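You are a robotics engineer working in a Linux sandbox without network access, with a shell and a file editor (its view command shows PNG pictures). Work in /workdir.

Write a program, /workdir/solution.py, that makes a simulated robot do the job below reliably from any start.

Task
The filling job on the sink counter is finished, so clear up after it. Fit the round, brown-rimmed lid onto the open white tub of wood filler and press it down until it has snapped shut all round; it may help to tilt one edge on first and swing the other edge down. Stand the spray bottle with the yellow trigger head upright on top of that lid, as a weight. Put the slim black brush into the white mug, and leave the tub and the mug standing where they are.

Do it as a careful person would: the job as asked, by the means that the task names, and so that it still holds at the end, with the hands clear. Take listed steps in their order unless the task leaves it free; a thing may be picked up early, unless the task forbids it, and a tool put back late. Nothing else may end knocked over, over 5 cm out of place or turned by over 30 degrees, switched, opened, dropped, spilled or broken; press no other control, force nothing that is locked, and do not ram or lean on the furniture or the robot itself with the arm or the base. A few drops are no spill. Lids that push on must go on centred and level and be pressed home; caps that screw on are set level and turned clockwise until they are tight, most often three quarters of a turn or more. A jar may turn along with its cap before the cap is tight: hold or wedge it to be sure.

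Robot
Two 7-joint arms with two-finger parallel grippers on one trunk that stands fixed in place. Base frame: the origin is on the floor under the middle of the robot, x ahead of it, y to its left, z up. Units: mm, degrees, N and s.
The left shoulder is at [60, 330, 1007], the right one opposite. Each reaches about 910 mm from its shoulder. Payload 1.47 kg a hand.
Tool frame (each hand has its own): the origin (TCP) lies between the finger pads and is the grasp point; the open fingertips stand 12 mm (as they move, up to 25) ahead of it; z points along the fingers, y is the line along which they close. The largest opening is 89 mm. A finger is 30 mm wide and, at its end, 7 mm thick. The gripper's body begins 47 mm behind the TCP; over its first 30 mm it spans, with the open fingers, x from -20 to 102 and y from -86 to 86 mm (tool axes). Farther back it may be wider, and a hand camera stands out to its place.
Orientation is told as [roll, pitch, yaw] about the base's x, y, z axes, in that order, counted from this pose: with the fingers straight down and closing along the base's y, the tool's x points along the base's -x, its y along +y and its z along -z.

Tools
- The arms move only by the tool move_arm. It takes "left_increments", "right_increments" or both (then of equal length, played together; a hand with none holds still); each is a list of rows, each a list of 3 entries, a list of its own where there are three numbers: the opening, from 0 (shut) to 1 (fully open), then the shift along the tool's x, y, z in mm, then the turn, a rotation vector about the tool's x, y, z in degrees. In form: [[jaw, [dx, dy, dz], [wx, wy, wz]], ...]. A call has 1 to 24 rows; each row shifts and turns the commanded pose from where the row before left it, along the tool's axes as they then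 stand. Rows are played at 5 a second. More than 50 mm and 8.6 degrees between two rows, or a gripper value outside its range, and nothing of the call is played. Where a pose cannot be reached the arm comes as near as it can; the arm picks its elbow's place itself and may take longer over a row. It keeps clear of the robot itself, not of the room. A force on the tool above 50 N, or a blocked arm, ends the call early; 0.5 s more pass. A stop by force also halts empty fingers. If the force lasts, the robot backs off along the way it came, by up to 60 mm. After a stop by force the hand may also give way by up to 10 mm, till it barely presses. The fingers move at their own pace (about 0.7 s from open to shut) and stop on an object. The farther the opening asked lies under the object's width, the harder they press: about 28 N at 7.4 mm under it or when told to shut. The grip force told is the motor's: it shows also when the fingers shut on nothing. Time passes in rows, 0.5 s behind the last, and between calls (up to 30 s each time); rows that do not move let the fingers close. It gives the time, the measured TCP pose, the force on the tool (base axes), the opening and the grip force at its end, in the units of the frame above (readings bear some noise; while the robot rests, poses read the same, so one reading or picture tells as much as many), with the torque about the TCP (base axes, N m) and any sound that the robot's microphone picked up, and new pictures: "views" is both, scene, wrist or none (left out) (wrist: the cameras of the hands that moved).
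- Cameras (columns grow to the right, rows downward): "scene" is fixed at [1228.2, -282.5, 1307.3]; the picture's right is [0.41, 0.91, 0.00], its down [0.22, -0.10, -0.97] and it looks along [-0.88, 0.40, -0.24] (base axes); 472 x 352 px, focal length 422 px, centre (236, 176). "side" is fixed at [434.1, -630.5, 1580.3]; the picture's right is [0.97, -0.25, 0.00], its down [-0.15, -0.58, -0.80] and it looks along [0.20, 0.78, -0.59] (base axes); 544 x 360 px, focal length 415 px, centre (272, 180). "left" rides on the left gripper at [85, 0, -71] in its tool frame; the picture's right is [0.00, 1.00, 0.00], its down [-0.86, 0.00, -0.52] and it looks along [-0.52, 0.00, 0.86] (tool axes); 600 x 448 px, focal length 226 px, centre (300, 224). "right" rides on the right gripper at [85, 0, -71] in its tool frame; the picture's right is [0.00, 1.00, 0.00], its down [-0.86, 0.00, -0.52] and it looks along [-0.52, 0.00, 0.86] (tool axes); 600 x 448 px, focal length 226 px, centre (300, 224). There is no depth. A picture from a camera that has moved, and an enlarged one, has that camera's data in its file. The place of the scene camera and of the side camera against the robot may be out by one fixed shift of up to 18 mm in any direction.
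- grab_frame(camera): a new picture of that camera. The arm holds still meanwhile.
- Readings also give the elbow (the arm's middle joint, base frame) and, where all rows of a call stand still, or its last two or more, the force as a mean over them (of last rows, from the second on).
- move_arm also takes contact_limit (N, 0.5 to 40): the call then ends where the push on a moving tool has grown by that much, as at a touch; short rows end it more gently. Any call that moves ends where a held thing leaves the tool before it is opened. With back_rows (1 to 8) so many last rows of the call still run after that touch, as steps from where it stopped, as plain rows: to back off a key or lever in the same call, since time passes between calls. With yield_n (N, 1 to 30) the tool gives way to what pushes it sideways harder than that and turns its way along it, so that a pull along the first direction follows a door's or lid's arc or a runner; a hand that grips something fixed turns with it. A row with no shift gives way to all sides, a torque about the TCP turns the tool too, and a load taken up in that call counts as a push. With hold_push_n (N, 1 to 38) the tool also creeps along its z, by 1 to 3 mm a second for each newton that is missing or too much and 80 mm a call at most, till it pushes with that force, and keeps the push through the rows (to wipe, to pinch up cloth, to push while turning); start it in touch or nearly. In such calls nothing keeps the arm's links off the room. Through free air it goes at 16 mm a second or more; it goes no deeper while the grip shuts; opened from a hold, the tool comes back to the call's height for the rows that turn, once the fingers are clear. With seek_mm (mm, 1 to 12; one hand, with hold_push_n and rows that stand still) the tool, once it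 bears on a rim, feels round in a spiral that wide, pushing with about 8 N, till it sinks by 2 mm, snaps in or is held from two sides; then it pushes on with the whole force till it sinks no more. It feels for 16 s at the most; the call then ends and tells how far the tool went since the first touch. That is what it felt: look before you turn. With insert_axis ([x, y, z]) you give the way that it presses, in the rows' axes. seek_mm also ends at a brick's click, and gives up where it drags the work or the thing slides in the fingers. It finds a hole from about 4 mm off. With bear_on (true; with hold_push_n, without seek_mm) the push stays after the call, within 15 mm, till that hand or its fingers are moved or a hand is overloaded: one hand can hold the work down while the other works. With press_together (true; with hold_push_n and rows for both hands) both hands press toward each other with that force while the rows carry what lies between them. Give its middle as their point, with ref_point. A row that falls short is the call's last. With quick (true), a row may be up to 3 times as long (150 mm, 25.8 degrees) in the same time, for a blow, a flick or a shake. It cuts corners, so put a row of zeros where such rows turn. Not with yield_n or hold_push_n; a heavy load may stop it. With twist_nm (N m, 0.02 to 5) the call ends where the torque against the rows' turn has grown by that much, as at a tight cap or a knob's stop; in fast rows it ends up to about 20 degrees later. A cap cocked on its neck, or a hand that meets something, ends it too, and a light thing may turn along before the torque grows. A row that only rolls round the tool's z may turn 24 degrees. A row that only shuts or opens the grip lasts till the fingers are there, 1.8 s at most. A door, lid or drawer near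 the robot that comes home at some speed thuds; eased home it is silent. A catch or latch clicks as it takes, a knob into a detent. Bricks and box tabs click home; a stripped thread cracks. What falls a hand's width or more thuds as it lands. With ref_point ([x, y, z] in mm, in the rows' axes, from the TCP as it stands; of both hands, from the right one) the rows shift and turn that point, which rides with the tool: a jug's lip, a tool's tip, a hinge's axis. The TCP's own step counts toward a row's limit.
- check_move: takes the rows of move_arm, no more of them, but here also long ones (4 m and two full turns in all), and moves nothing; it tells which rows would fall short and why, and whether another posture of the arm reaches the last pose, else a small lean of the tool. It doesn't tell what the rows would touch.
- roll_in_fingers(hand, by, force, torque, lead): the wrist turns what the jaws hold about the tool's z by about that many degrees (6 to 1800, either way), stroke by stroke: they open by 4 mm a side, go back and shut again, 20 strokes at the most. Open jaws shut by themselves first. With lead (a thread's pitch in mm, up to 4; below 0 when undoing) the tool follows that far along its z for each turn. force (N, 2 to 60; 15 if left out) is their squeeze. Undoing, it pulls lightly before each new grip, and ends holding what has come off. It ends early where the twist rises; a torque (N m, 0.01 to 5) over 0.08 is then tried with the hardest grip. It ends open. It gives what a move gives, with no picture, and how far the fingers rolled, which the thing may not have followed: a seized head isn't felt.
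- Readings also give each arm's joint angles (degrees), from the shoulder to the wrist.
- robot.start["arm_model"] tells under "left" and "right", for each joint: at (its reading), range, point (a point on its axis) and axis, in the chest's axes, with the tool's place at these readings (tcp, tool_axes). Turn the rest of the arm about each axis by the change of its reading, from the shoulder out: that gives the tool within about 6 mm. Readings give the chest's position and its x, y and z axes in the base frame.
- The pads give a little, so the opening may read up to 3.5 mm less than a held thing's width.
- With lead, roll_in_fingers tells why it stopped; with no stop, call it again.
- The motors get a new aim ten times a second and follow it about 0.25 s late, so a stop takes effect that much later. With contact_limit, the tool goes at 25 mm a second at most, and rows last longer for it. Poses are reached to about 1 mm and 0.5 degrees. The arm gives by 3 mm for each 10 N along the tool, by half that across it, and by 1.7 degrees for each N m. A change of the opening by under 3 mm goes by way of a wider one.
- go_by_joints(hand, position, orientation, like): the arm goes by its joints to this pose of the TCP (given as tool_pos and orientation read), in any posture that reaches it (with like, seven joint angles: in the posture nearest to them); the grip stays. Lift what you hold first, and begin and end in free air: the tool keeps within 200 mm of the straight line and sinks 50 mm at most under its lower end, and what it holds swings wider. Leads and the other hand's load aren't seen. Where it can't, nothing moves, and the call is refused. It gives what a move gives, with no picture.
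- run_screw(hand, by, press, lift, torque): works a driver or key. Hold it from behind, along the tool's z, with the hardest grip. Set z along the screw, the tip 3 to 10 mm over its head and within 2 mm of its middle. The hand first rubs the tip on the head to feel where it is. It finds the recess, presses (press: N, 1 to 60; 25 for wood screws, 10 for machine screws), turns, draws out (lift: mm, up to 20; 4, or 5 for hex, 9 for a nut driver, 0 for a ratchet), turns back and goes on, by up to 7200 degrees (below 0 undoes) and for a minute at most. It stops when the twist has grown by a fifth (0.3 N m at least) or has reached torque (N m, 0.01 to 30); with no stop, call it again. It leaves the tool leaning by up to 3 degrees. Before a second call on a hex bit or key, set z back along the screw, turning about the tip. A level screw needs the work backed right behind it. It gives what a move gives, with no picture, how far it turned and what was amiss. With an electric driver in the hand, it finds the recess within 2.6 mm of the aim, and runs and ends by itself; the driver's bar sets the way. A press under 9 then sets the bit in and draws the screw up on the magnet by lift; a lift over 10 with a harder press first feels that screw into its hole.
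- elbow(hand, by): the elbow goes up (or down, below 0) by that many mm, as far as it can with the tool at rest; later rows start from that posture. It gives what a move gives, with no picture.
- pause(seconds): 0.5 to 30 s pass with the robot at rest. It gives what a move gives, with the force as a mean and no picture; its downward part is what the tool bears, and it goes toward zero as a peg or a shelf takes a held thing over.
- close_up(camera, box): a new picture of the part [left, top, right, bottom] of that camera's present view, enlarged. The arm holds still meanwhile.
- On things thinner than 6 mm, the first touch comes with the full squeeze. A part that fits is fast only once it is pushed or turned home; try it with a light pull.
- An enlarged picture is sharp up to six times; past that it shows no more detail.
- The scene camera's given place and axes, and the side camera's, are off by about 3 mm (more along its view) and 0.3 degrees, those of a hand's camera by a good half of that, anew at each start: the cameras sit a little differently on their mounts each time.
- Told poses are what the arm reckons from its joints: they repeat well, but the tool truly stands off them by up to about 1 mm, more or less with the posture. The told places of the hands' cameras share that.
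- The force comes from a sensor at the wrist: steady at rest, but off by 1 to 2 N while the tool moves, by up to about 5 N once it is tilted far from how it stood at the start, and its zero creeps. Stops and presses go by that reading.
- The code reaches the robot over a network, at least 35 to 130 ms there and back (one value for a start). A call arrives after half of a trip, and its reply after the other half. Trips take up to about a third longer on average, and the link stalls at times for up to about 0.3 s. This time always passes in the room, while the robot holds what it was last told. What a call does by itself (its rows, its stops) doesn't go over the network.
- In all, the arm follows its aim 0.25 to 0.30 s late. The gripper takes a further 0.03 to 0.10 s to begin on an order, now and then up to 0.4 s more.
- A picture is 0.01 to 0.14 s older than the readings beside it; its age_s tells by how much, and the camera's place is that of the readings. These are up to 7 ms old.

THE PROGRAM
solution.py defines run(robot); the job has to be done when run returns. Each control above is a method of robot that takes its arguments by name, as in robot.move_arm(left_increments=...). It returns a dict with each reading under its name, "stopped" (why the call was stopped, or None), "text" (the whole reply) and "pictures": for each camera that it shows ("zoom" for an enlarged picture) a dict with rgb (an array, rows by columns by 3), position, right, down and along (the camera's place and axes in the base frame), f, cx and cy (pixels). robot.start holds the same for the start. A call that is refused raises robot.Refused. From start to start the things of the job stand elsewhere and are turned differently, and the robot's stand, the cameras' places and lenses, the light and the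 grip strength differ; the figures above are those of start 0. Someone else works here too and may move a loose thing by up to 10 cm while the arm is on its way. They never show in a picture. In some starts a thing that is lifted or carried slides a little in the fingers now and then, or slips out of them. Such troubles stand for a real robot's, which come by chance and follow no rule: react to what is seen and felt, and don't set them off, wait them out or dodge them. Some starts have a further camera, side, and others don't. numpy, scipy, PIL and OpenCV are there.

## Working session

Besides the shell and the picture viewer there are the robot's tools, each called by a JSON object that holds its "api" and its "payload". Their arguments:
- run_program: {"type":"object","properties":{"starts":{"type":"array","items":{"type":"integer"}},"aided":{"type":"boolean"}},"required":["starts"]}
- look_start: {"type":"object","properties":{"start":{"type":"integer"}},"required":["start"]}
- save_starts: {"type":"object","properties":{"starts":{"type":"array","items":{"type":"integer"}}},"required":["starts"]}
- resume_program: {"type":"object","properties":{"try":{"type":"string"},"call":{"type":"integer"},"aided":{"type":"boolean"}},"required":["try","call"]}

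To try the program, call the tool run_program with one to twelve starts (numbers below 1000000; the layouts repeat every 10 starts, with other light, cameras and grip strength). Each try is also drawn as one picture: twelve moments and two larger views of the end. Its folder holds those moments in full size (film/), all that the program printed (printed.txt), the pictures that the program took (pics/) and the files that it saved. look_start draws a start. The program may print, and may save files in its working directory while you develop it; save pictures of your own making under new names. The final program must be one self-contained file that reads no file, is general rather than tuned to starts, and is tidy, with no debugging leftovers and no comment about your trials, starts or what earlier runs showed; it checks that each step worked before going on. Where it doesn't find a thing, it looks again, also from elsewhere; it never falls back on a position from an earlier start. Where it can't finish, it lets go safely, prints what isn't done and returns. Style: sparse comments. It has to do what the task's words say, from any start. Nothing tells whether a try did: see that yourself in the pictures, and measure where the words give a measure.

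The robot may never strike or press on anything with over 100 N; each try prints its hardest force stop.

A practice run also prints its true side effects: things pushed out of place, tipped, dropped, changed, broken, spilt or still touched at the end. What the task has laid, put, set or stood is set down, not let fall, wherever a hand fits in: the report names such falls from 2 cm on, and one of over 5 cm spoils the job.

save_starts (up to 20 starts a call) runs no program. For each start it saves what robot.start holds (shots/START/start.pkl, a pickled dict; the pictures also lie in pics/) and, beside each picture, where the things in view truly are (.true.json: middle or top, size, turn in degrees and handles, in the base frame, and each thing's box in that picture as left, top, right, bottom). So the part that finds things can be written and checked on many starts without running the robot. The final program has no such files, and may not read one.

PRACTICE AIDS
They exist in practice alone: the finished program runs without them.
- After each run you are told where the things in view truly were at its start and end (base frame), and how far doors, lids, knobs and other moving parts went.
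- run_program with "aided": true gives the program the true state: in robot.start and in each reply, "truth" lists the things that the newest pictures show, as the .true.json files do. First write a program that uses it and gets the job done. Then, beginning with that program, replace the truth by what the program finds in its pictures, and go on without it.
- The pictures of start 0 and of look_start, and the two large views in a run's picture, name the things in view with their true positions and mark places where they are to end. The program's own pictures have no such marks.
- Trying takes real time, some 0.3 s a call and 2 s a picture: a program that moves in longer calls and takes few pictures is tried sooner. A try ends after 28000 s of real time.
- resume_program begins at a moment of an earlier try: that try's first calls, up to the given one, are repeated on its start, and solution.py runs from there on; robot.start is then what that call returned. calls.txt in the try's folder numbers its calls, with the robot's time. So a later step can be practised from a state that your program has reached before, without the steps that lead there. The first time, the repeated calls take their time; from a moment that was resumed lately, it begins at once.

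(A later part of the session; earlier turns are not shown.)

```bash
cd /workdir && ls && cat build.sh && wc -l src/*.py *.py && cat src/a_geom.py src/b_room.py
```

```text
__pycache__
arg.json
build.sh
deveyes.py
devlib.py
devres.py
devworld.py
lib.py
mont.py
pics
roommap.py
runs
shots
showlook.py
sol_dev.py
solution.py
src
start0
t_counter.py
t_dbg.py
t_pinch.py
t_top.py
t_ways.py
tools_truth.py
vis.py
#!/bin/bash
cd /workdir; cat src/[a-y]_*.py > lib.py
   163 src/a_geom.py
    80 src/b_room.py
   138 src/c_vision.py
   281 src/d_motion.py
   163 src/e_ways.py
    35 src/f_eyes.py
   283 src/g_job.py
    64 deveyes.py
    53 devlib.py
    10 devres.py
    51 devworld.py
  1142 lib.py
    17 mont.py
    28 roommap.py
    16 showlook.py
     5 sol_dev.py
    13 solution.py
    17 t_counter.py
    26 t_dbg.py
    26 t_pinch.py
    12 t_top.py
    25 t_ways.py
     8 tools_truth.py
    20 vis.py
  2676 total
"""Clear up the sink counter: lid onto the tub, spray bottle onto the lid, brush into the mug."""
import functools
import itertools
import math

import cv2
import numpy as np
from scipy import ndimage, optimize
from scipy.spatial.transform import Rotation

HANDS = ("right", "left")
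UP = np.array([0.0, 0.0, 1.0])
TOOL_DOWN = np.diag([-1.0, 1.0, -1.0])
CAMERA_PLACE = np.array([85.0, 0.0, -71.0])
CAMERA_AXES = np.array([[0.0, 1.0, 0.0], [-0.856, 0.0, -0.517], [-0.517, 0.0, 0.856]])

# Sizes in mm.
LID_R, LID_H, LABEL_R = 59.0, 9.5, 41.0
TUB_R, TUB_H = 55.0, 89.0
MUG_R, MUG_H = 42.0, 80.0
BOTTLE_R, BOTTLE_H = 42.0, 297.0
BRUSH_L, BRUSH_R = 147.0, 5.0
MAX_OPENING = 89.0


class Failed(Exception):
    """A step did not work out."""


# ---------------------------------------------------------------- geometry

def unit(v):
    v = np.asarray(v, float)
    return v / np.linalg.norm(v, axis=-1, keepdims=True)


def length(v):
    return float(np.linalg.norm(v))


def at(xy, z):
    return np.array([xy[0], xy[1], z], float)


def heading(degrees):
    return np.array([math.cos(math.radians(degrees)), math.sin(math.radians(degrees)), 0.0])


def azimuth(v):
    return math.degrees(math.atan2(v[1], v[0]))


def turn(axis, degrees):
    return Rotation.from_rotvec(unit(axis) * math.radians(degrees)).as_matrix()


def tool_axes(z, x):
    z = unit(z)
    x = unit(x - z * np.dot(x, z))
    return np.stack([x, np.cross(z, x), z], 1)


def angle_between(ra, rb):
    return math.degrees(Rotation.from_matrix(ra.T @ rb).magnitude())


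def between(a, b, step, degrees):
    """Poses on the straight way from pose a (left out) to pose b."""
    spin = Rotation.from_matrix(a[1].T @ b[1]).as_rotvec()
    n = max(1, math.ceil(length(b[0] - a[0]) / step), math.ceil(math.degrees(length(spin)) / degrees))
    return [(a[0] + (b[0] - a[0]) * i / n, a[1] @ Rotation.from_rotvec(spin * i / n).as_matrix())
            for i in range(1, n + 1)]


def tip_reach(opening):
    """How far the fingertips stand ahead of the TCP."""
    return float(np.interp(opening, [0, 22, 44, 67, 89], [24.8, 25.3, 23.9, 19.9, 12.7]))


def box_points(lo, hi, spacing):
    axes = [np.linspace(a, b, max(2, math.ceil((b - a) / spacing) + 1)) for a, b in zip(lo, hi)]
    grid = np.stack(np.meshgrid(*axes), -1).reshape(-1, 3)
    return grid[(np.isclose(grid, lo) | np.isclose(grid, hi)).any(1)]


@functools.lru_cache(None)
def hand_points(opening):
    """Points on the hand's body and on its fingers, in the tool frame."""
    half, tip = opening / 2, tip_reach(opening)
    body = [box_points((-26, -54, -75), (30, 54, -42), 22), box_points((-34, -55, -150), (37, 55, -95), 36),
            box_points((-56, -20, -117), (-36, 20, -74), 45), box_points((76, -19, -98), (112, 19, -60), 20),
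            [[55, 0, -110]]]
    fingers = []
    for side in (-1, 1):
        flip = np.array([1, side, 1])
        body.append(box_points((-7, half + 12, tip - 76), (7, 54 + 0.38 * opening, tip - 62), 25) * flip)
        body.append(box_points((-14, half, tip - 60), (14, half + 18, tip - 38), 30) * flip)
        fingers.append(box_points((-15, half, tip - 32), (15, half + 14, tip - 13), 20) * flip)
        fingers.append(box_points((-15, half, tip - 0.1), (15, half + 7, tip), 15)[::2] * flip)
    return np.vstack(body), np.vstack(fingers)


def spin_matrices(axis, angles):
    k = np.cross(np.eye(3), axis)
    return np.eye(3) + np.sin(angles)[:, None, None] * k + (1 - np.cos(angles))[:, None, None] * (k @ k)


class Chain:
    """Kinematics of one arm, for many postures at once (radians)."""

    RADII = np.array([68, 62, 62, 66, 58, 56, 54, 66, 42, 42, 46])

    def __init__(self, start, hand):
        model = start["arm_model"][hand]
        origin, axes = np.array(start["chest position"]), np.array(start["chest axes"])
        self.zero = np.radians(model["at"])
        self.low, self.high = np.radians(model["range"]).T
        self.points = origin + np.array(model["point"]) @ axes
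        self.axes = unit(np.array(model["axis"]) @ axes)
        self.tcp = origin + np.array(model["tcp"]) @ axes
        self.tool = Rotation.from_matrix((np.array(model["tool_axes"]) @ axes).T).as_matrix()
        self.shoulder = self.points[0]
        self.low[3] = math.radians(28)  # the elbow is straight a little below this

    def seeds(self, random, count):
        middle, spread = np.radians([[0, 10, 0, 90, 0, 45, 0], [90, 45, 70, 30, 160, 100, 160]])
        return middle + spread * random.uniform(-1, 1, (count, 7))

    def forward(self, q):
        rot, shift = np.broadcast_to(np.eye(3), (len(q), 3, 3)), np.zeros((len(q), 3))
        points, axes = [], []
        for i in range(7):
            points.append(rot @ self.points[i] + shift)
            axes.append(rot @ self.axes[i])
            rot = rot @ spin_matrices(self.axes[i], q[:, i] - self.zero[i])
            shift = points[-1] - rot @ self.points[i]
        return rot @ self.tcp + shift, rot @ self.tool, np.stack(points, 1), np.stack(axes, 1)

    def solve(self, q, pos, rot, steps):
        """Least joint motion from the postures q to the poses; gives postures and which got there."""
        for step in range(steps + 1):
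            tcp, tool, points, axes = self.forward(q)
            error = np.hstack([(pos - tcp) / 300, Rotation.from_matrix(rot @ tool.transpose(0, 2, 1)).as_rotvec()])
            size = np.linalg.norm(error, axis=1)
            if step == steps or size.max() < 0.001:
                return q, size < 0.006
            jac = np.concatenate([np.cross(axes, tcp[:, None] - points) / 300, axes], 2)
            error *= np.minimum(1, 0.5 / np.maximum(size, 1e-9))[:, None]
            gain = np.linalg.solve(jac.transpose(0, 2, 1) @ jac + 0.002 * np.eye(6), error[..., None])
            q = np.clip(q + (jac @ gain)[..., 0], self.low + 0.03, self.high - 0.03)

    def slack(self, q):
        return np.degrees(np.minimum(q - self.low, self.high - q).min(-1))

    def balls(self, q):
        """Centres of balls (RADII) that cover the links, and the tool's poses."""
        tcp, tool, points, axes = self.forward(q)
        shoulder, upper, elbow, wrist = points[:, 1], points[:, 2], points[:, 3], points[:, 5]
        bend = wrist + axes[:, 4] * np.sum((elbow - wrist) * axes[:, 4], 1, keepdims=True)
        centres = [shoulder, shoulder * 0.6 + upper * 0.4, shoulder * 0.25 + upper * 0.75, elbow]
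        centres += [bend + (wrist - bend) * t for t in (0.2, 0.47, 0.74, 1.0)]
        centres += [tcp - tool[:, :, 2] * back for back in (175, 210, 250)]
        return np.stack(centres, 1), tcp, tool


class Counter:
    """The sink counter; u runs along the wall and v towards it, from the corner of the slanting front edge."""

    EDGE = heading(125.2)
    INWARD = heading(35.2)
    EDGE_LENGTH, LEFT_END, SINK_U, SINK_V, WALL_V = 615.0, -355.0, 85.0, 33.0, 578.0

    def __init__(self, corner, degrees):
        self.corner, self.degrees = np.array(corner, float), degrees
        self.top = self.corner[2]
        self.axes = turn(UP, degrees)
        self.edge, self.inward = self.axes @ self.EDGE, self.axes @ self.INWARD

    def local(self, points):
        return (points - self.corner) @ self.axes

    def inset(self, points):
        """How far inside the front edge."""
        return (points - self.corner) @ self.inward

    def margin(self, points):
        """How far inside the outline of the flat top."""
        u, v, _ = np.moveaxis(self.local(points), -1, 0)
        return np.min([self.inset(points), v, u - self.LEFT_END, self.SINK_U - u, self.WALL_V - v], 0)

    def top_distance(self, points):
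        u, v, h = np.moveaxis(self.local(points), -1, 0)
        outside = np.max([-self.inset(points) - 6 * (h < -4), -v - 6, self.LEFT_END - u], 0)
        return np.minimum(corner_distance(outside, h), corner_distance(np.maximum(self.SINK_U - u, -v), h - 9))

    def wall_distance(self, points):
        u, v, h = np.moveaxis(self.local(points), -1, 0)
        jamb = corner_distance(u - self.LEFT_END - 20, self.WALL_V - 35 - v)
        tap = corner_distance(np.maximum(270 - u, 320 - v), h - 170)
        return np.min([self.WALL_V - v, jamb, tap], 0)


def corner_distance(a, b):
    """Signed distance from the region where both a and b are negative."""
    return np.hypot(np.maximum(a, 0), np.maximum(b, 0)) + np.minimum(np.maximum(a, b), 0)


class Room:
    """The counter and the things on it, each by the middle of its foot."""

    SHAPES = {"lid": [(LID_R, 0, LID_H)], "tub": [(TUB_R, 0, TUB_H)], "mug": [(MUG_R + 2, 0, MUG_H), (76, 0, 70)],
              "bottle": [(BOTTLE_R, 0, 150), (28, 150, 222), (42, 222, BOTTLE_H)]}

    def __init__(self):
        self.counter = None
        self.things = {}
        self.brush_axis = None

    def set_top(self, top):
        """Put the counter, and the things with it, at this height."""
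        rise = UP * (top - self.counter.top)
        self.counter.corner, self.counter.top = self.counter.corner + rise, top
        for name in self.things:
            self.things[name] = self.things[name] + rise

    def thing_distance(self, name, points):
        offset = points - self.things[name]
        if name == "brush":
            along = np.clip(offset @ self.brush_axis, -BRUSH_L / 2, BRUSH_L / 2)
            return np.linalg.norm(offset - along[..., None] * self.brush_axis, axis=-1) - 2 * BRUSH_R
        out, h = np.hypot(offset[..., 0], offset[..., 1]), offset[..., 2]
        return np.min([corner_distance(out - r, np.maximum(low - h, h - high)) for r, low, high in self.SHAPES[name]], 0)

    def distance(self, points, skip=()):
        x, y, z = np.moveaxis(points, -1, 0)
        found = [np.hypot(x + 135, y) - 35, corner_distance(x - 170, z - 750),
                 corner_distance(np.hypot(x - 60, np.abs(y) - 330) - 65, z - 980)]
        if self.counter and "wall" not in skip:
            found.append(self.counter.wall_distance(points))
        if self.counter and "counter" not in skip:
            found.append(self.counter.top_distance(points))
        found += [self.thing_distance(name, points) for name in self.things if name not in skip]
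        return np.min(found, 0)
```

```bash
cd /workdir && cat src/c_vision.py src/d_motion.py
```

```text
# ---------------------------------------------------------------- vision

class View:
    """A picture as log brightness, redness and yellowness, with its camera."""

    def __init__(self, picture, on_hand, opening=MAX_OPENING):
        self.picture, self.on_hand = picture, on_hand
        self.eye = np.asarray(picture["position"], float)
        self.axes = np.array([picture["right"], picture["down"], picture["along"]], float)
        self.f, self.centre = picture["f"], np.array([picture["cx"], picture["cy"]], float)
        red, green, blue = np.moveaxis(np.log(picture["rgb"].astype(np.float32) + 6), -1, 0)
        self.image = np.dstack([(red + green + blue) / 3, red - green, green - blue])
        self.size = np.array(self.image.shape[1::-1])
        self.free = np.ones(self.image.shape[:2], np.float32)
        if on_hand:
            self.blank_hand(opening)

    def blank_hand(self, opening):
        half, tip = opening / 2, tip_reach(opening)
        parts = [box_points((-30, -56, -70), (33, 56, -39), 200)]
        for flip in ([1, 1, 1], [1, -1, 1]):
            parts.append(box_points((-17, half - 2, tip - 45), (17, half + 16, tip + 2), 200) * flip)
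            parts.append(np.vstack([box_points((-17, half - 2, tip - 60), (17, half + 20, tip - 32), 200),
                                    box_points((-9, 40, -75), (9, 58 + 0.38 * opening, tip - 60), 200)]) * flip)
        for part in parts:
            seen = (part - CAMERA_PLACE) @ CAMERA_AXES.T
            pixels = seen[:, :2] / np.maximum(seen[:, 2:], 5) * self.f + self.centre
            cv2.fillConvexPoly(self.free, cv2.convexHull(pixels.astype(np.int32)), 0)

    def pixels(self, points):
        seen = (points - self.eye) @ self.axes.T
        depth = seen[..., 2:]
        return np.where(depth > 10, seen[..., :2] / np.maximum(depth, 10) * self.f + self.centre, -1e4)

    def rays(self, pixels):
        flat = (np.asarray(pixels, float) - self.centre) / self.f
        return unit(flat @ self.axes[:2] + self.axes[2])

    def scale(self, point):
        """Pixels a millimetre."""
        return self.f / max(10.0, (point - self.eye) @ self.axes[2])

    def sample(self, points, blur=0.0):
        """Features at a 2-D array of points, and where they are in view."""
        image = cv2.GaussianBlur(self.image, (0, 0), blur) if blur > 0.4 else self.image
        where = (self.pixels(points) - 0.5).astype(np.float32)
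        values = cv2.remap(image, where, None, cv2.INTER_LINEAR, borderMode=cv2.BORDER_REPLICATE)
        return values, cv2.remap(self.free, where, None, cv2.INTER_NEAREST)

    def plan(self, middle, reach, cell):
        """The level plane through middle as seen from above: features, where in view, and the places."""
        steps = np.arange(-round(reach / cell), round(reach / cell) + 1) * cell
        places = middle + np.stack([*np.meshgrid(steps, steps, indexing="ij"), np.zeros((len(steps),) * 2)], -1)
        return *self.sample(places, 0.45 * cell * self.scale(middle)), places


def counter_lines():
    """Points on the counter's edges, the way across in which they get lighter, and their weights."""
    lines = [(Counter.EDGE * 10, Counter.EDGE * (Counter.EDGE_LENGTH - 10), Counter.INWARD, 1.0),
             (at((Counter.SINK_U + 4, 50), 0), at((Counter.SINK_U + 4, 560), 0), heading(0), 0.8),
             (at((Counter.SINK_U - 3, 50), 0), at((Counter.SINK_U - 3, 560), 0), heading(180), 0.5),
             (at((110, Counter.SINK_V + 2), 0), at((400, Counter.SINK_V + 2), 0), heading(90), 0.5)]
    points, normals = [], []
    for a, b, normal, weight in lines:
        n = round(length(b - a) / 12)
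        points.append(np.linspace(a, b, n))
        normals.append(np.tile(normal * weight, (n, 1)))
    return np.vstack(points)[:, :2], np.vstack(normals)[:, :2]


def slope_map(views, middle, reach, cell, blur):
    """Mean over the views of the clipped brightness slope on the plane."""
    total, count = 0.0, 0.5
    for view in views:
        values, seen, _ = view.plan(middle, reach, cell)
        slope = np.dstack(np.gradient(cv2.GaussianBlur(values[..., 0], (0, 0), blur / cell))) * blur / cell
        slope /= np.linalg.norm(slope, axis=2, keepdims=True) + 0.06
        seen = cv2.erode(seen, np.ones((7, 7)))[..., None]
        total, count = total + slope * seen, count + seen
    return total / np.sqrt(count)


def find_counter(views, middle, things):
    """Search for the counter's edges in the plane through middle, such that it bears the things."""
    points, normals = counter_lines()
    cell, reach = 5.0, 900.0
    slopes = slope_map(views, middle, reach, cell, 5.0)
    n, span = round(reach / cell), 130
    steps = np.arange(-span, span + 1) * cell
    corners = middle + np.stack([*np.meshgrid(steps, steps, indexing="ij"), np.zeros((len(steps),) * 2)], -1)
    slopes = np.pad(slopes, ((span, span), (span, span), (0, 0))).astype(np.float32)
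    best = (-np.inf, None)
    for degrees in np.arange(-180, 180, 1.0):
        probe = Counter(np.zeros(3), degrees)
        allowed = probe.inset(-corners) < -150
        if not allowed.any():
            continue
        for thing in things:
            allowed &= probe.margin(thing - corners) > -10
        if not allowed.any():
            continue
        rows, columns = np.nonzero(allowed)
        spin = probe.axes[:2, :2]
        shifts = np.round(points @ spin.T / cell).astype(int) + n
        found = slopes[rows[:, None] + shifts[:, 0], columns[:, None] + shifts[:, 1]]
        scores = np.einsum("ijk,jk->i", found, normals @ spin.T)
        i = scores.argmax()
        if scores[i] > best[0]:
            best = (scores[i], Counter(corners[rows[i], columns[i]], degrees))
    return best[1], best[0] / len(points)


def fit_counter(views, counter):
    """Refine the counter's place on sharper edges."""
    points, normals = counter_lines()
    middle, reach, cell = counter.corner + counter.axes @ [0, 280, 0], 520.0, 1.5
    pivot = np.array([-80.0, 200.0])
    for blur, span in ((4.0, 8.0), (2.0, 3.0)):
        slopes = slope_map(views, middle, reach, cell, blur)

        def moved(x):
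            spin = turn(UP, counter.degrees + x[2] / 5)
            return Counter(counter.corner + (counter.axes - spin) @ at(pivot, 0) + at(x, 0), counter.degrees + x[2] / 5)

        def misfit(x):
            trial = moved(x)
            spin = trial.axes[:2, :2]
            index = ((points @ spin.T + (trial.corner - middle)[:2]) / cell + round(reach / cell)).T
            found = np.stack([ndimage.map_coordinates(slopes[..., k], index, order=1) for k in (0, 1)], 1)
            return -np.sum(found * (normals @ spin.T)) / len(points)

        start = min(itertools.product(np.linspace(-span, span, 5), repeat=3), key=lambda x: misfit(np.array(x)))
        simplex = np.array(start) + np.vstack([np.zeros(3), np.eye(3) * 1.5])
        fit = optimize.minimize(misfit, start, method="Nelder-Mead", options={"initial_simplex": simplex, "xatol": 0.1})
        counter = moved(fit.x)
    return counter, -fit.fun


# ---------------------------------------------------------------- motion

class Stop:
    """A pose on a way, with the opening, the load and the things it may touch on the way to it."""

    def __init__(self, pos, rot, opening, touch=(), load=None):
        self.pose, self.opening, self.touch, self.load = (pos, rot), opening, tuple(touch), load


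class Load:
    """A held thing, as points in the tool frame."""

    def __init__(self, name, points, pose):
        self.name, self.points = name, (points - pose[0]) @ pose[1]


class Way:
    """One way to do a step: its stops, a cost, and whatever the step wants to keep with it."""

    def __init__(self, arm, stops, cost=0.0, **notes):
        self.arm, self.stops, self.cost, self.posture = arm, stops, cost, None
        self.__dict__.update(notes)


class Arm:
    def __init__(self, robot, room, hand):
        self.robot, self.room, self.hand = robot, room, hand
        self.chain = Chain(robot.start, hand)
        self.other = self.load = self.held_width = None
        self.random, self.snaps = np.random.default_rng(0), 0
        self.read(robot.start)
        self.aim, self.asked = (self.pos, self.rot), min(self.opening, MAX_OPENING)

    def read(self, reply):
        self.reply = reply
        self.snaps += "snap" in reply["text"].partition("heard:")[2]
        self.pos = np.array(reply[self.hand + "_tool_pos"], float)
        self.rot = Rotation.from_euler("xyz", reply[self.hand + "_orientation"], degrees=True).as_matrix() @ TOOL_DOWN
        self.force = np.array(reply[self.hand + "_ft_force"], float)
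        self.opening = reply[self.hand + "_opening"]
        self.posture = np.radians(reply[self.hand + "_joint angles"])
        return reply

    # Clearance

    def bulk(self):
        """Balls that cover this arm, its hand and its load as they stand."""
        centres = self.chain.balls(self.posture[None])[0][0]
        extra = np.array([[0, 0, -115], [0, 0, -65], [0, 0, 0], [92, 0, -78]])
        radii = [70, 60 + 0.35 * self.opening, 28 + 0.4 * self.opening, 32]
        if self.load:
            extra = np.vstack([extra, self.load.points[::3]])
            radii += [20] * len(self.load.points[::3])
        return np.vstack([centres, self.pos + extra @ self.rot.T]), np.concatenate([Chain.RADII, radii])

    def other_distance(self, points):
        centres, radii = self.other.bulk()
        flat = points.reshape(-1, 3)
        squares = (flat ** 2).sum(1)[:, None] - 2 * flat @ centres.T + (centres ** 2).sum(1)
        return (np.sqrt(np.maximum(squares, 0)) - radii).min(1).reshape(points.shape[:-1]) - 10

    def hand_clearance(self, pos, rot, opening, touch=(), load=None):
        held = (load.name,) if load else ()
        body, fingers = hand_points(round(opening))
        parts = [(body, held), (fingers, touch + held)] + ([(load.points, touch + held)] if load else [])
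        least = np.full(len(pos), np.inf)
        for points, skip in parts:
            placed = pos[:, None] + points @ rot.transpose(0, 2, 1)
            least = np.minimum(least, self.room.distance(placed, skip).min(1))
            least = np.minimum(least, self.other_distance(placed[:, ::3]).min(1))
        return least

    def link_clearance(self, q, load=None):
        centres, tcp, tool = self.chain.balls(q)
        outer, radii = centres[:, 3:], Chain.RADII[3:]
        skip = (load.name,) if load else ()
        least = (np.minimum(self.room.distance(outer, skip), self.other_distance(outer)) - radii).min(1)
        hand = tcp[:, None] + np.array([[0, 0, -250], [0, 0, -100], [0, 0, -10], [92, 0, -78]]) @ tool.transpose(0, 2, 1)
        gaps = np.linalg.norm(hand[:, :, None] - centres[:, None, :4], axis=3) - Chain.RADII[:4]
        least = np.minimum(least, (gaps - np.array([60, 70, 50, 35])[:, None]).min((1, 2)))
        fold = np.linalg.norm(hand[:, 1:, None] - centres[:, None, 4:6], axis=3) - Chain.RADII[4:6]
        return np.minimum(least, (fold - np.array([62, 50, 35])[:, None]).min((1, 2)))

    def clearance(self, q):
        """Room around the whole arm as it is now equipped, in these postures."""
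        tcp, tool = self.chain.forward(q)[:2]
        return np.minimum(self.link_clearance(q, self.load) + 15,
                          self.hand_clearance(tcp, tool, max(self.asked, self.opening), (), self.load))

    # Planning

    def trace(self, stops):
        """The poses along the stops, and the hand's least clearance on them."""
        poses, least = [], np.inf
        for before, stop in zip([None] + stops, stops):
            part = between(before.pose, stop.pose, 30, 10) if before else [stop.pose]
            pos, rot = (np.array(column) for column in zip(*part))
            least = min(least, self.hand_clearance(pos, rot, stop.opening, stop.touch, stop.load).min())
            poses += part
        return poses, least

    def rate(self, ways, from_here):
        """Give each way its best first posture and a worth; -inf where the arm cannot follow it."""
        seeds = self.posture[None] if from_here else np.vstack([self.posture, self.chain.seeds(self.random, 11)])
        owner = np.repeat(np.arange(len(ways)), len(seeds))
        longest = max(len(way.poses) for way in ways)
        padded = [way.poses + way.poses[-1:] * (longest - len(way.poses)) for way in ways]
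        pos = np.array([[pose[0] for pose in poses] for poses in padded])
        rot = np.array([[pose[1] for pose in poses] for poses in padded])
        q, fine = self.chain.solve(np.tile(seeds, (len(ways), 1)), pos[owner, 0], rot[owner, 0], 30)
        first, room, slack = q, np.full(len(q), 40.0), np.full(len(q), 25.0)
        held = next((stop.load for stop in ways[0].stops if stop.load), None)
        for i in range(longest):
            q, first, owner, room, slack = (a[fine] for a in (q, first, owner, room, slack))
            if not len(q):
                break
            before = q
            q, fine = self.chain.solve(q, pos[owner, i], rot[owner, i], 5)
            room, slack = np.minimum(room, self.link_clearance(q, held)), np.minimum(slack, self.chain.slack(q))
            fine &= (room > 0) & (slack > 2) & (np.abs(q - before).max(1) < 0.6)
        for way in ways:
            way.worth = -np.inf
        for i in np.nonzero(fine[:len(q)])[0]:
            way = ways[owner[i]]
            worth = way.merit + 0.5 * room[i] + 0.8 * slack[i] - 1.5 * length(first[i] - self.posture)
            if worth > way.worth:
                way.worth, way.posture = worth, first[i]

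    def route(self, goal):
        """Postures to pass on a free way to the goal, or None."""
        start = self.posture
        near = np.minimum(self.clearance(np.array([start, goal])) - 3, 30)

        def free(path):
            q = np.vstack([np.linspace(a, b, math.ceil(np.abs(b - a).max() / 0.06) + 1) for a, b in zip(path, path[1:])])
            need = np.minimum(near[0] + 40 * np.abs(q - start).max(1), near[1] + 40 * np.abs(q - goal).max(1))
            need = np.minimum(need, 30)
            return all((self.clearance(q[part]) >= need[part]).all() for part in (slice(None, None, 6), slice(None)))

        def backed(q):
            tcp, tool = self.chain.forward(np.tile(q, (24, 1)))[:2]
            shift = self.random.uniform(0, 1, (24, 3)) * [160, 220, 150]
            home = unit(at(self.chain.shoulder - tcp[0], 0))
            tcp = tcp - tool[:, :, 2] * shift[:, :1] + UP * shift[:, 1:2] + home * shift[:, 2:]
            moved, fine = self.chain.solve(np.tile(q, (24, 1)), tcp, tool, 12)
            return [p for p in moved[fine] if free([q, p])] + [q]

        if free([start, goal]):
            return [goal]
        outs, ins = backed(start), backed(goal)
        for spread in (0.0, 0.3, 0.6, 1.0):
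            paths = []
            for _ in range(60):
                a, b = outs[self.random.integers(len(outs))], ins[self.random.integers(len(ins))]
                via = np.clip((a + b) / 2 + self.random.normal(0, spread, 7), self.chain.low + 0.1, self.chain.high - 0.1)
                paths.append([start, a, via, b, goal] if spread else [start, a, b, goal])
            for path in sorted(paths, key=lambda path: np.linalg.norm(np.diff(path, axis=0), axis=1).sum()):
                if free(path):
                    return path[1:]
        return None

    # Acting

    def travel(self, path, pose):
        """Go through the postures, in hops short enough to keep to the planned way, and end at the pose."""
        hops = []
        for a, b in zip([self.posture] + path, path):
            hops += list(np.linspace(a, b, math.ceil(np.abs(b - a).max() / 0.9) + 1)[1:])
        for hop in hops:
            pos, rot = (part[0] for part in self.chain.forward(hop[None])[:2])
            angles = Rotation.from_matrix(rot @ TOOL_DOWN).as_euler("xyz", degrees=True, suppress_warnings=True)
            try:
                reply = self.read(self.robot.go_by_joints(hand=self.hand, position=pos.tolist(),
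                                                          orientation=angles.tolist(), like=np.degrees(hop).tolist()))
            except self.robot.Refused:
                tcp, tool = self.chain.forward(np.linspace(self.posture, hop, 8)[1:])[:2]
                self.move(*zip(tcp, tool))
                continue
            self.aim = (pos, rot)
            if reply["stopped"] or length(self.pos - pos) > 5:
                self.aim = (self.pos, self.rot)
                raise Failed(f"the {self.hand} arm was stopped on its way")
        if length(self.aim[0] - pose[0]) > 0.7 or angle_between(self.aim[1], pose[1]) > 0.3:
            self.move(pose)

    def play(self, poses, step, degrees, **options):
        """Send the hand along the poses; tells whether it went all the way."""
        way = []
        for pose in poses:
            way += between(way[-1] if way else self.aim, pose, step, degrees)
        for i in range(0, len(way), 24):
            part = [self.aim] + way[i:i + 24]
            rows = [[self.asked / MAX_OPENING, (a[1].T @ (b[0] - a[0])).tolist(),
                     Rotation.from_matrix(a[1].T @ b[1]).as_rotvec(degrees=True).tolist()] for a, b in zip(part, part[1:])]
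            reply = self.read(self.robot.move_arm(**{self.hand + "_increments": rows}, **options))
            if reply["stopped"] or "out of reach" in reply["text"] or length(self.pos - part[-1][0]) > 40:
                self.aim = (self.pos, self.rot)
                return False
            self.aim = part[-1]
        return True

    def move(self, *poses, step=30, degrees=7):
        if not self.play(poses, step, degrees):
            raise Failed(f"the {self.hand} hand did not get there ({self.reply['stopped'] or 'out of reach'})")

    def shift(self, by, step=30):
        self.move((self.aim[0] + by, self.aim[1]), step=step)

    def feel(self, by, limit=2.0, step=1.5):
        """Shift until something is met; tells whether it was."""
        start, rot = self.aim
        if self.play([(start + by, rot)], step, 5, contact_limit=limit):
            return False
        if not self.reply["stopped"]:
            raise Failed(f"the {self.hand} hand is at the end of its reach")
        self.aim = (start + unit(by) * (unit(by) @ (self.pos - start)), rot)
        return True

    def grip(self, opening):
        self.asked = float(opening)
        self.play([self.aim], 1, 1)
        return self.opening

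    def take(self, load, least, most):
        """Shut the fingers on a thing of about this width."""
        before = self.asked
        if not least < self.grip(0) < most:
            self.grip(before)
            self.shift(-self.aim[1][:, 2] * 45, step=10)
            raise Failed(f"the fingers did not close on the {load.name}")
        self.load, self.held_width = load, self.opening

    def carry(self, *poses, step=25, degrees=6):
        went = self.play(poses, step, degrees)
        if self.opening < self.held_width / 2:
            name, self.load = self.load.name, None
            raise Failed(f"the {name} slipped out of the fingers")
        if not went:
            raise Failed(f"the {self.hand} hand did not get there ({self.reply['stopped'] or 'out of reach'})")

    def release(self, opening):
        self.load = None
        self.grip(opening)

    def weigh(self):
        """The steady force on the tool."""
        reply = self.read(self.robot.pause(seconds=0.6))
        return np.array(reply.get(self.hand + "_mean force", self.force), float)


def best_ways(ways, need=6.0, from_here=False):
    """The ways that are free and within reach, best first."""
    for way in ways:
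        way.poses, clearance = way.arm.trace(way.stops)
        way.merit = min(clearance, 25) * 1.5 - way.cost if clearance >= need else -np.inf
    ways = sorted((way for way in ways if way.merit > -np.inf), key=lambda way: -way.merit)
    good = []
    for i in range(0, len(ways), 60):
        for arm in {way.arm.hand: way.arm for way in ways[i:i + 60]}.values():
            arm.rate([way for way in ways[i:i + 60] if way.arm is arm], from_here)
        good += [way for way in ways[i:i + 60] if way.worth > -np.inf]
        if len(good) > 5 and max(way.worth for way in good) > ways[i:i + 60][-1].merit + 28:
            break
    return sorted(good, key=lambda way: -way.worth)


def begin(ways, what, need=6.0, least=-np.inf):
    """Take the best way that can be got to, and go to its first stop."""
    for way in [way for way in best_ways(ways, need)[:8] if way.worth > least]:
        arm, first = way.arm, way.stops[0]
        asked, arm.asked = arm.asked, arm.asked if arm.load else max(arm.asked, first.opening)
        path = arm.route(way.posture)
        arm.asked = asked
        if path:
            if not arm.load and abs(arm.asked - first.opening) > 1:
                arm.grip(first.opening)
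            arm.travel(path, first.pose)
            return way
    raise Failed(f"no free way to {what}")
```

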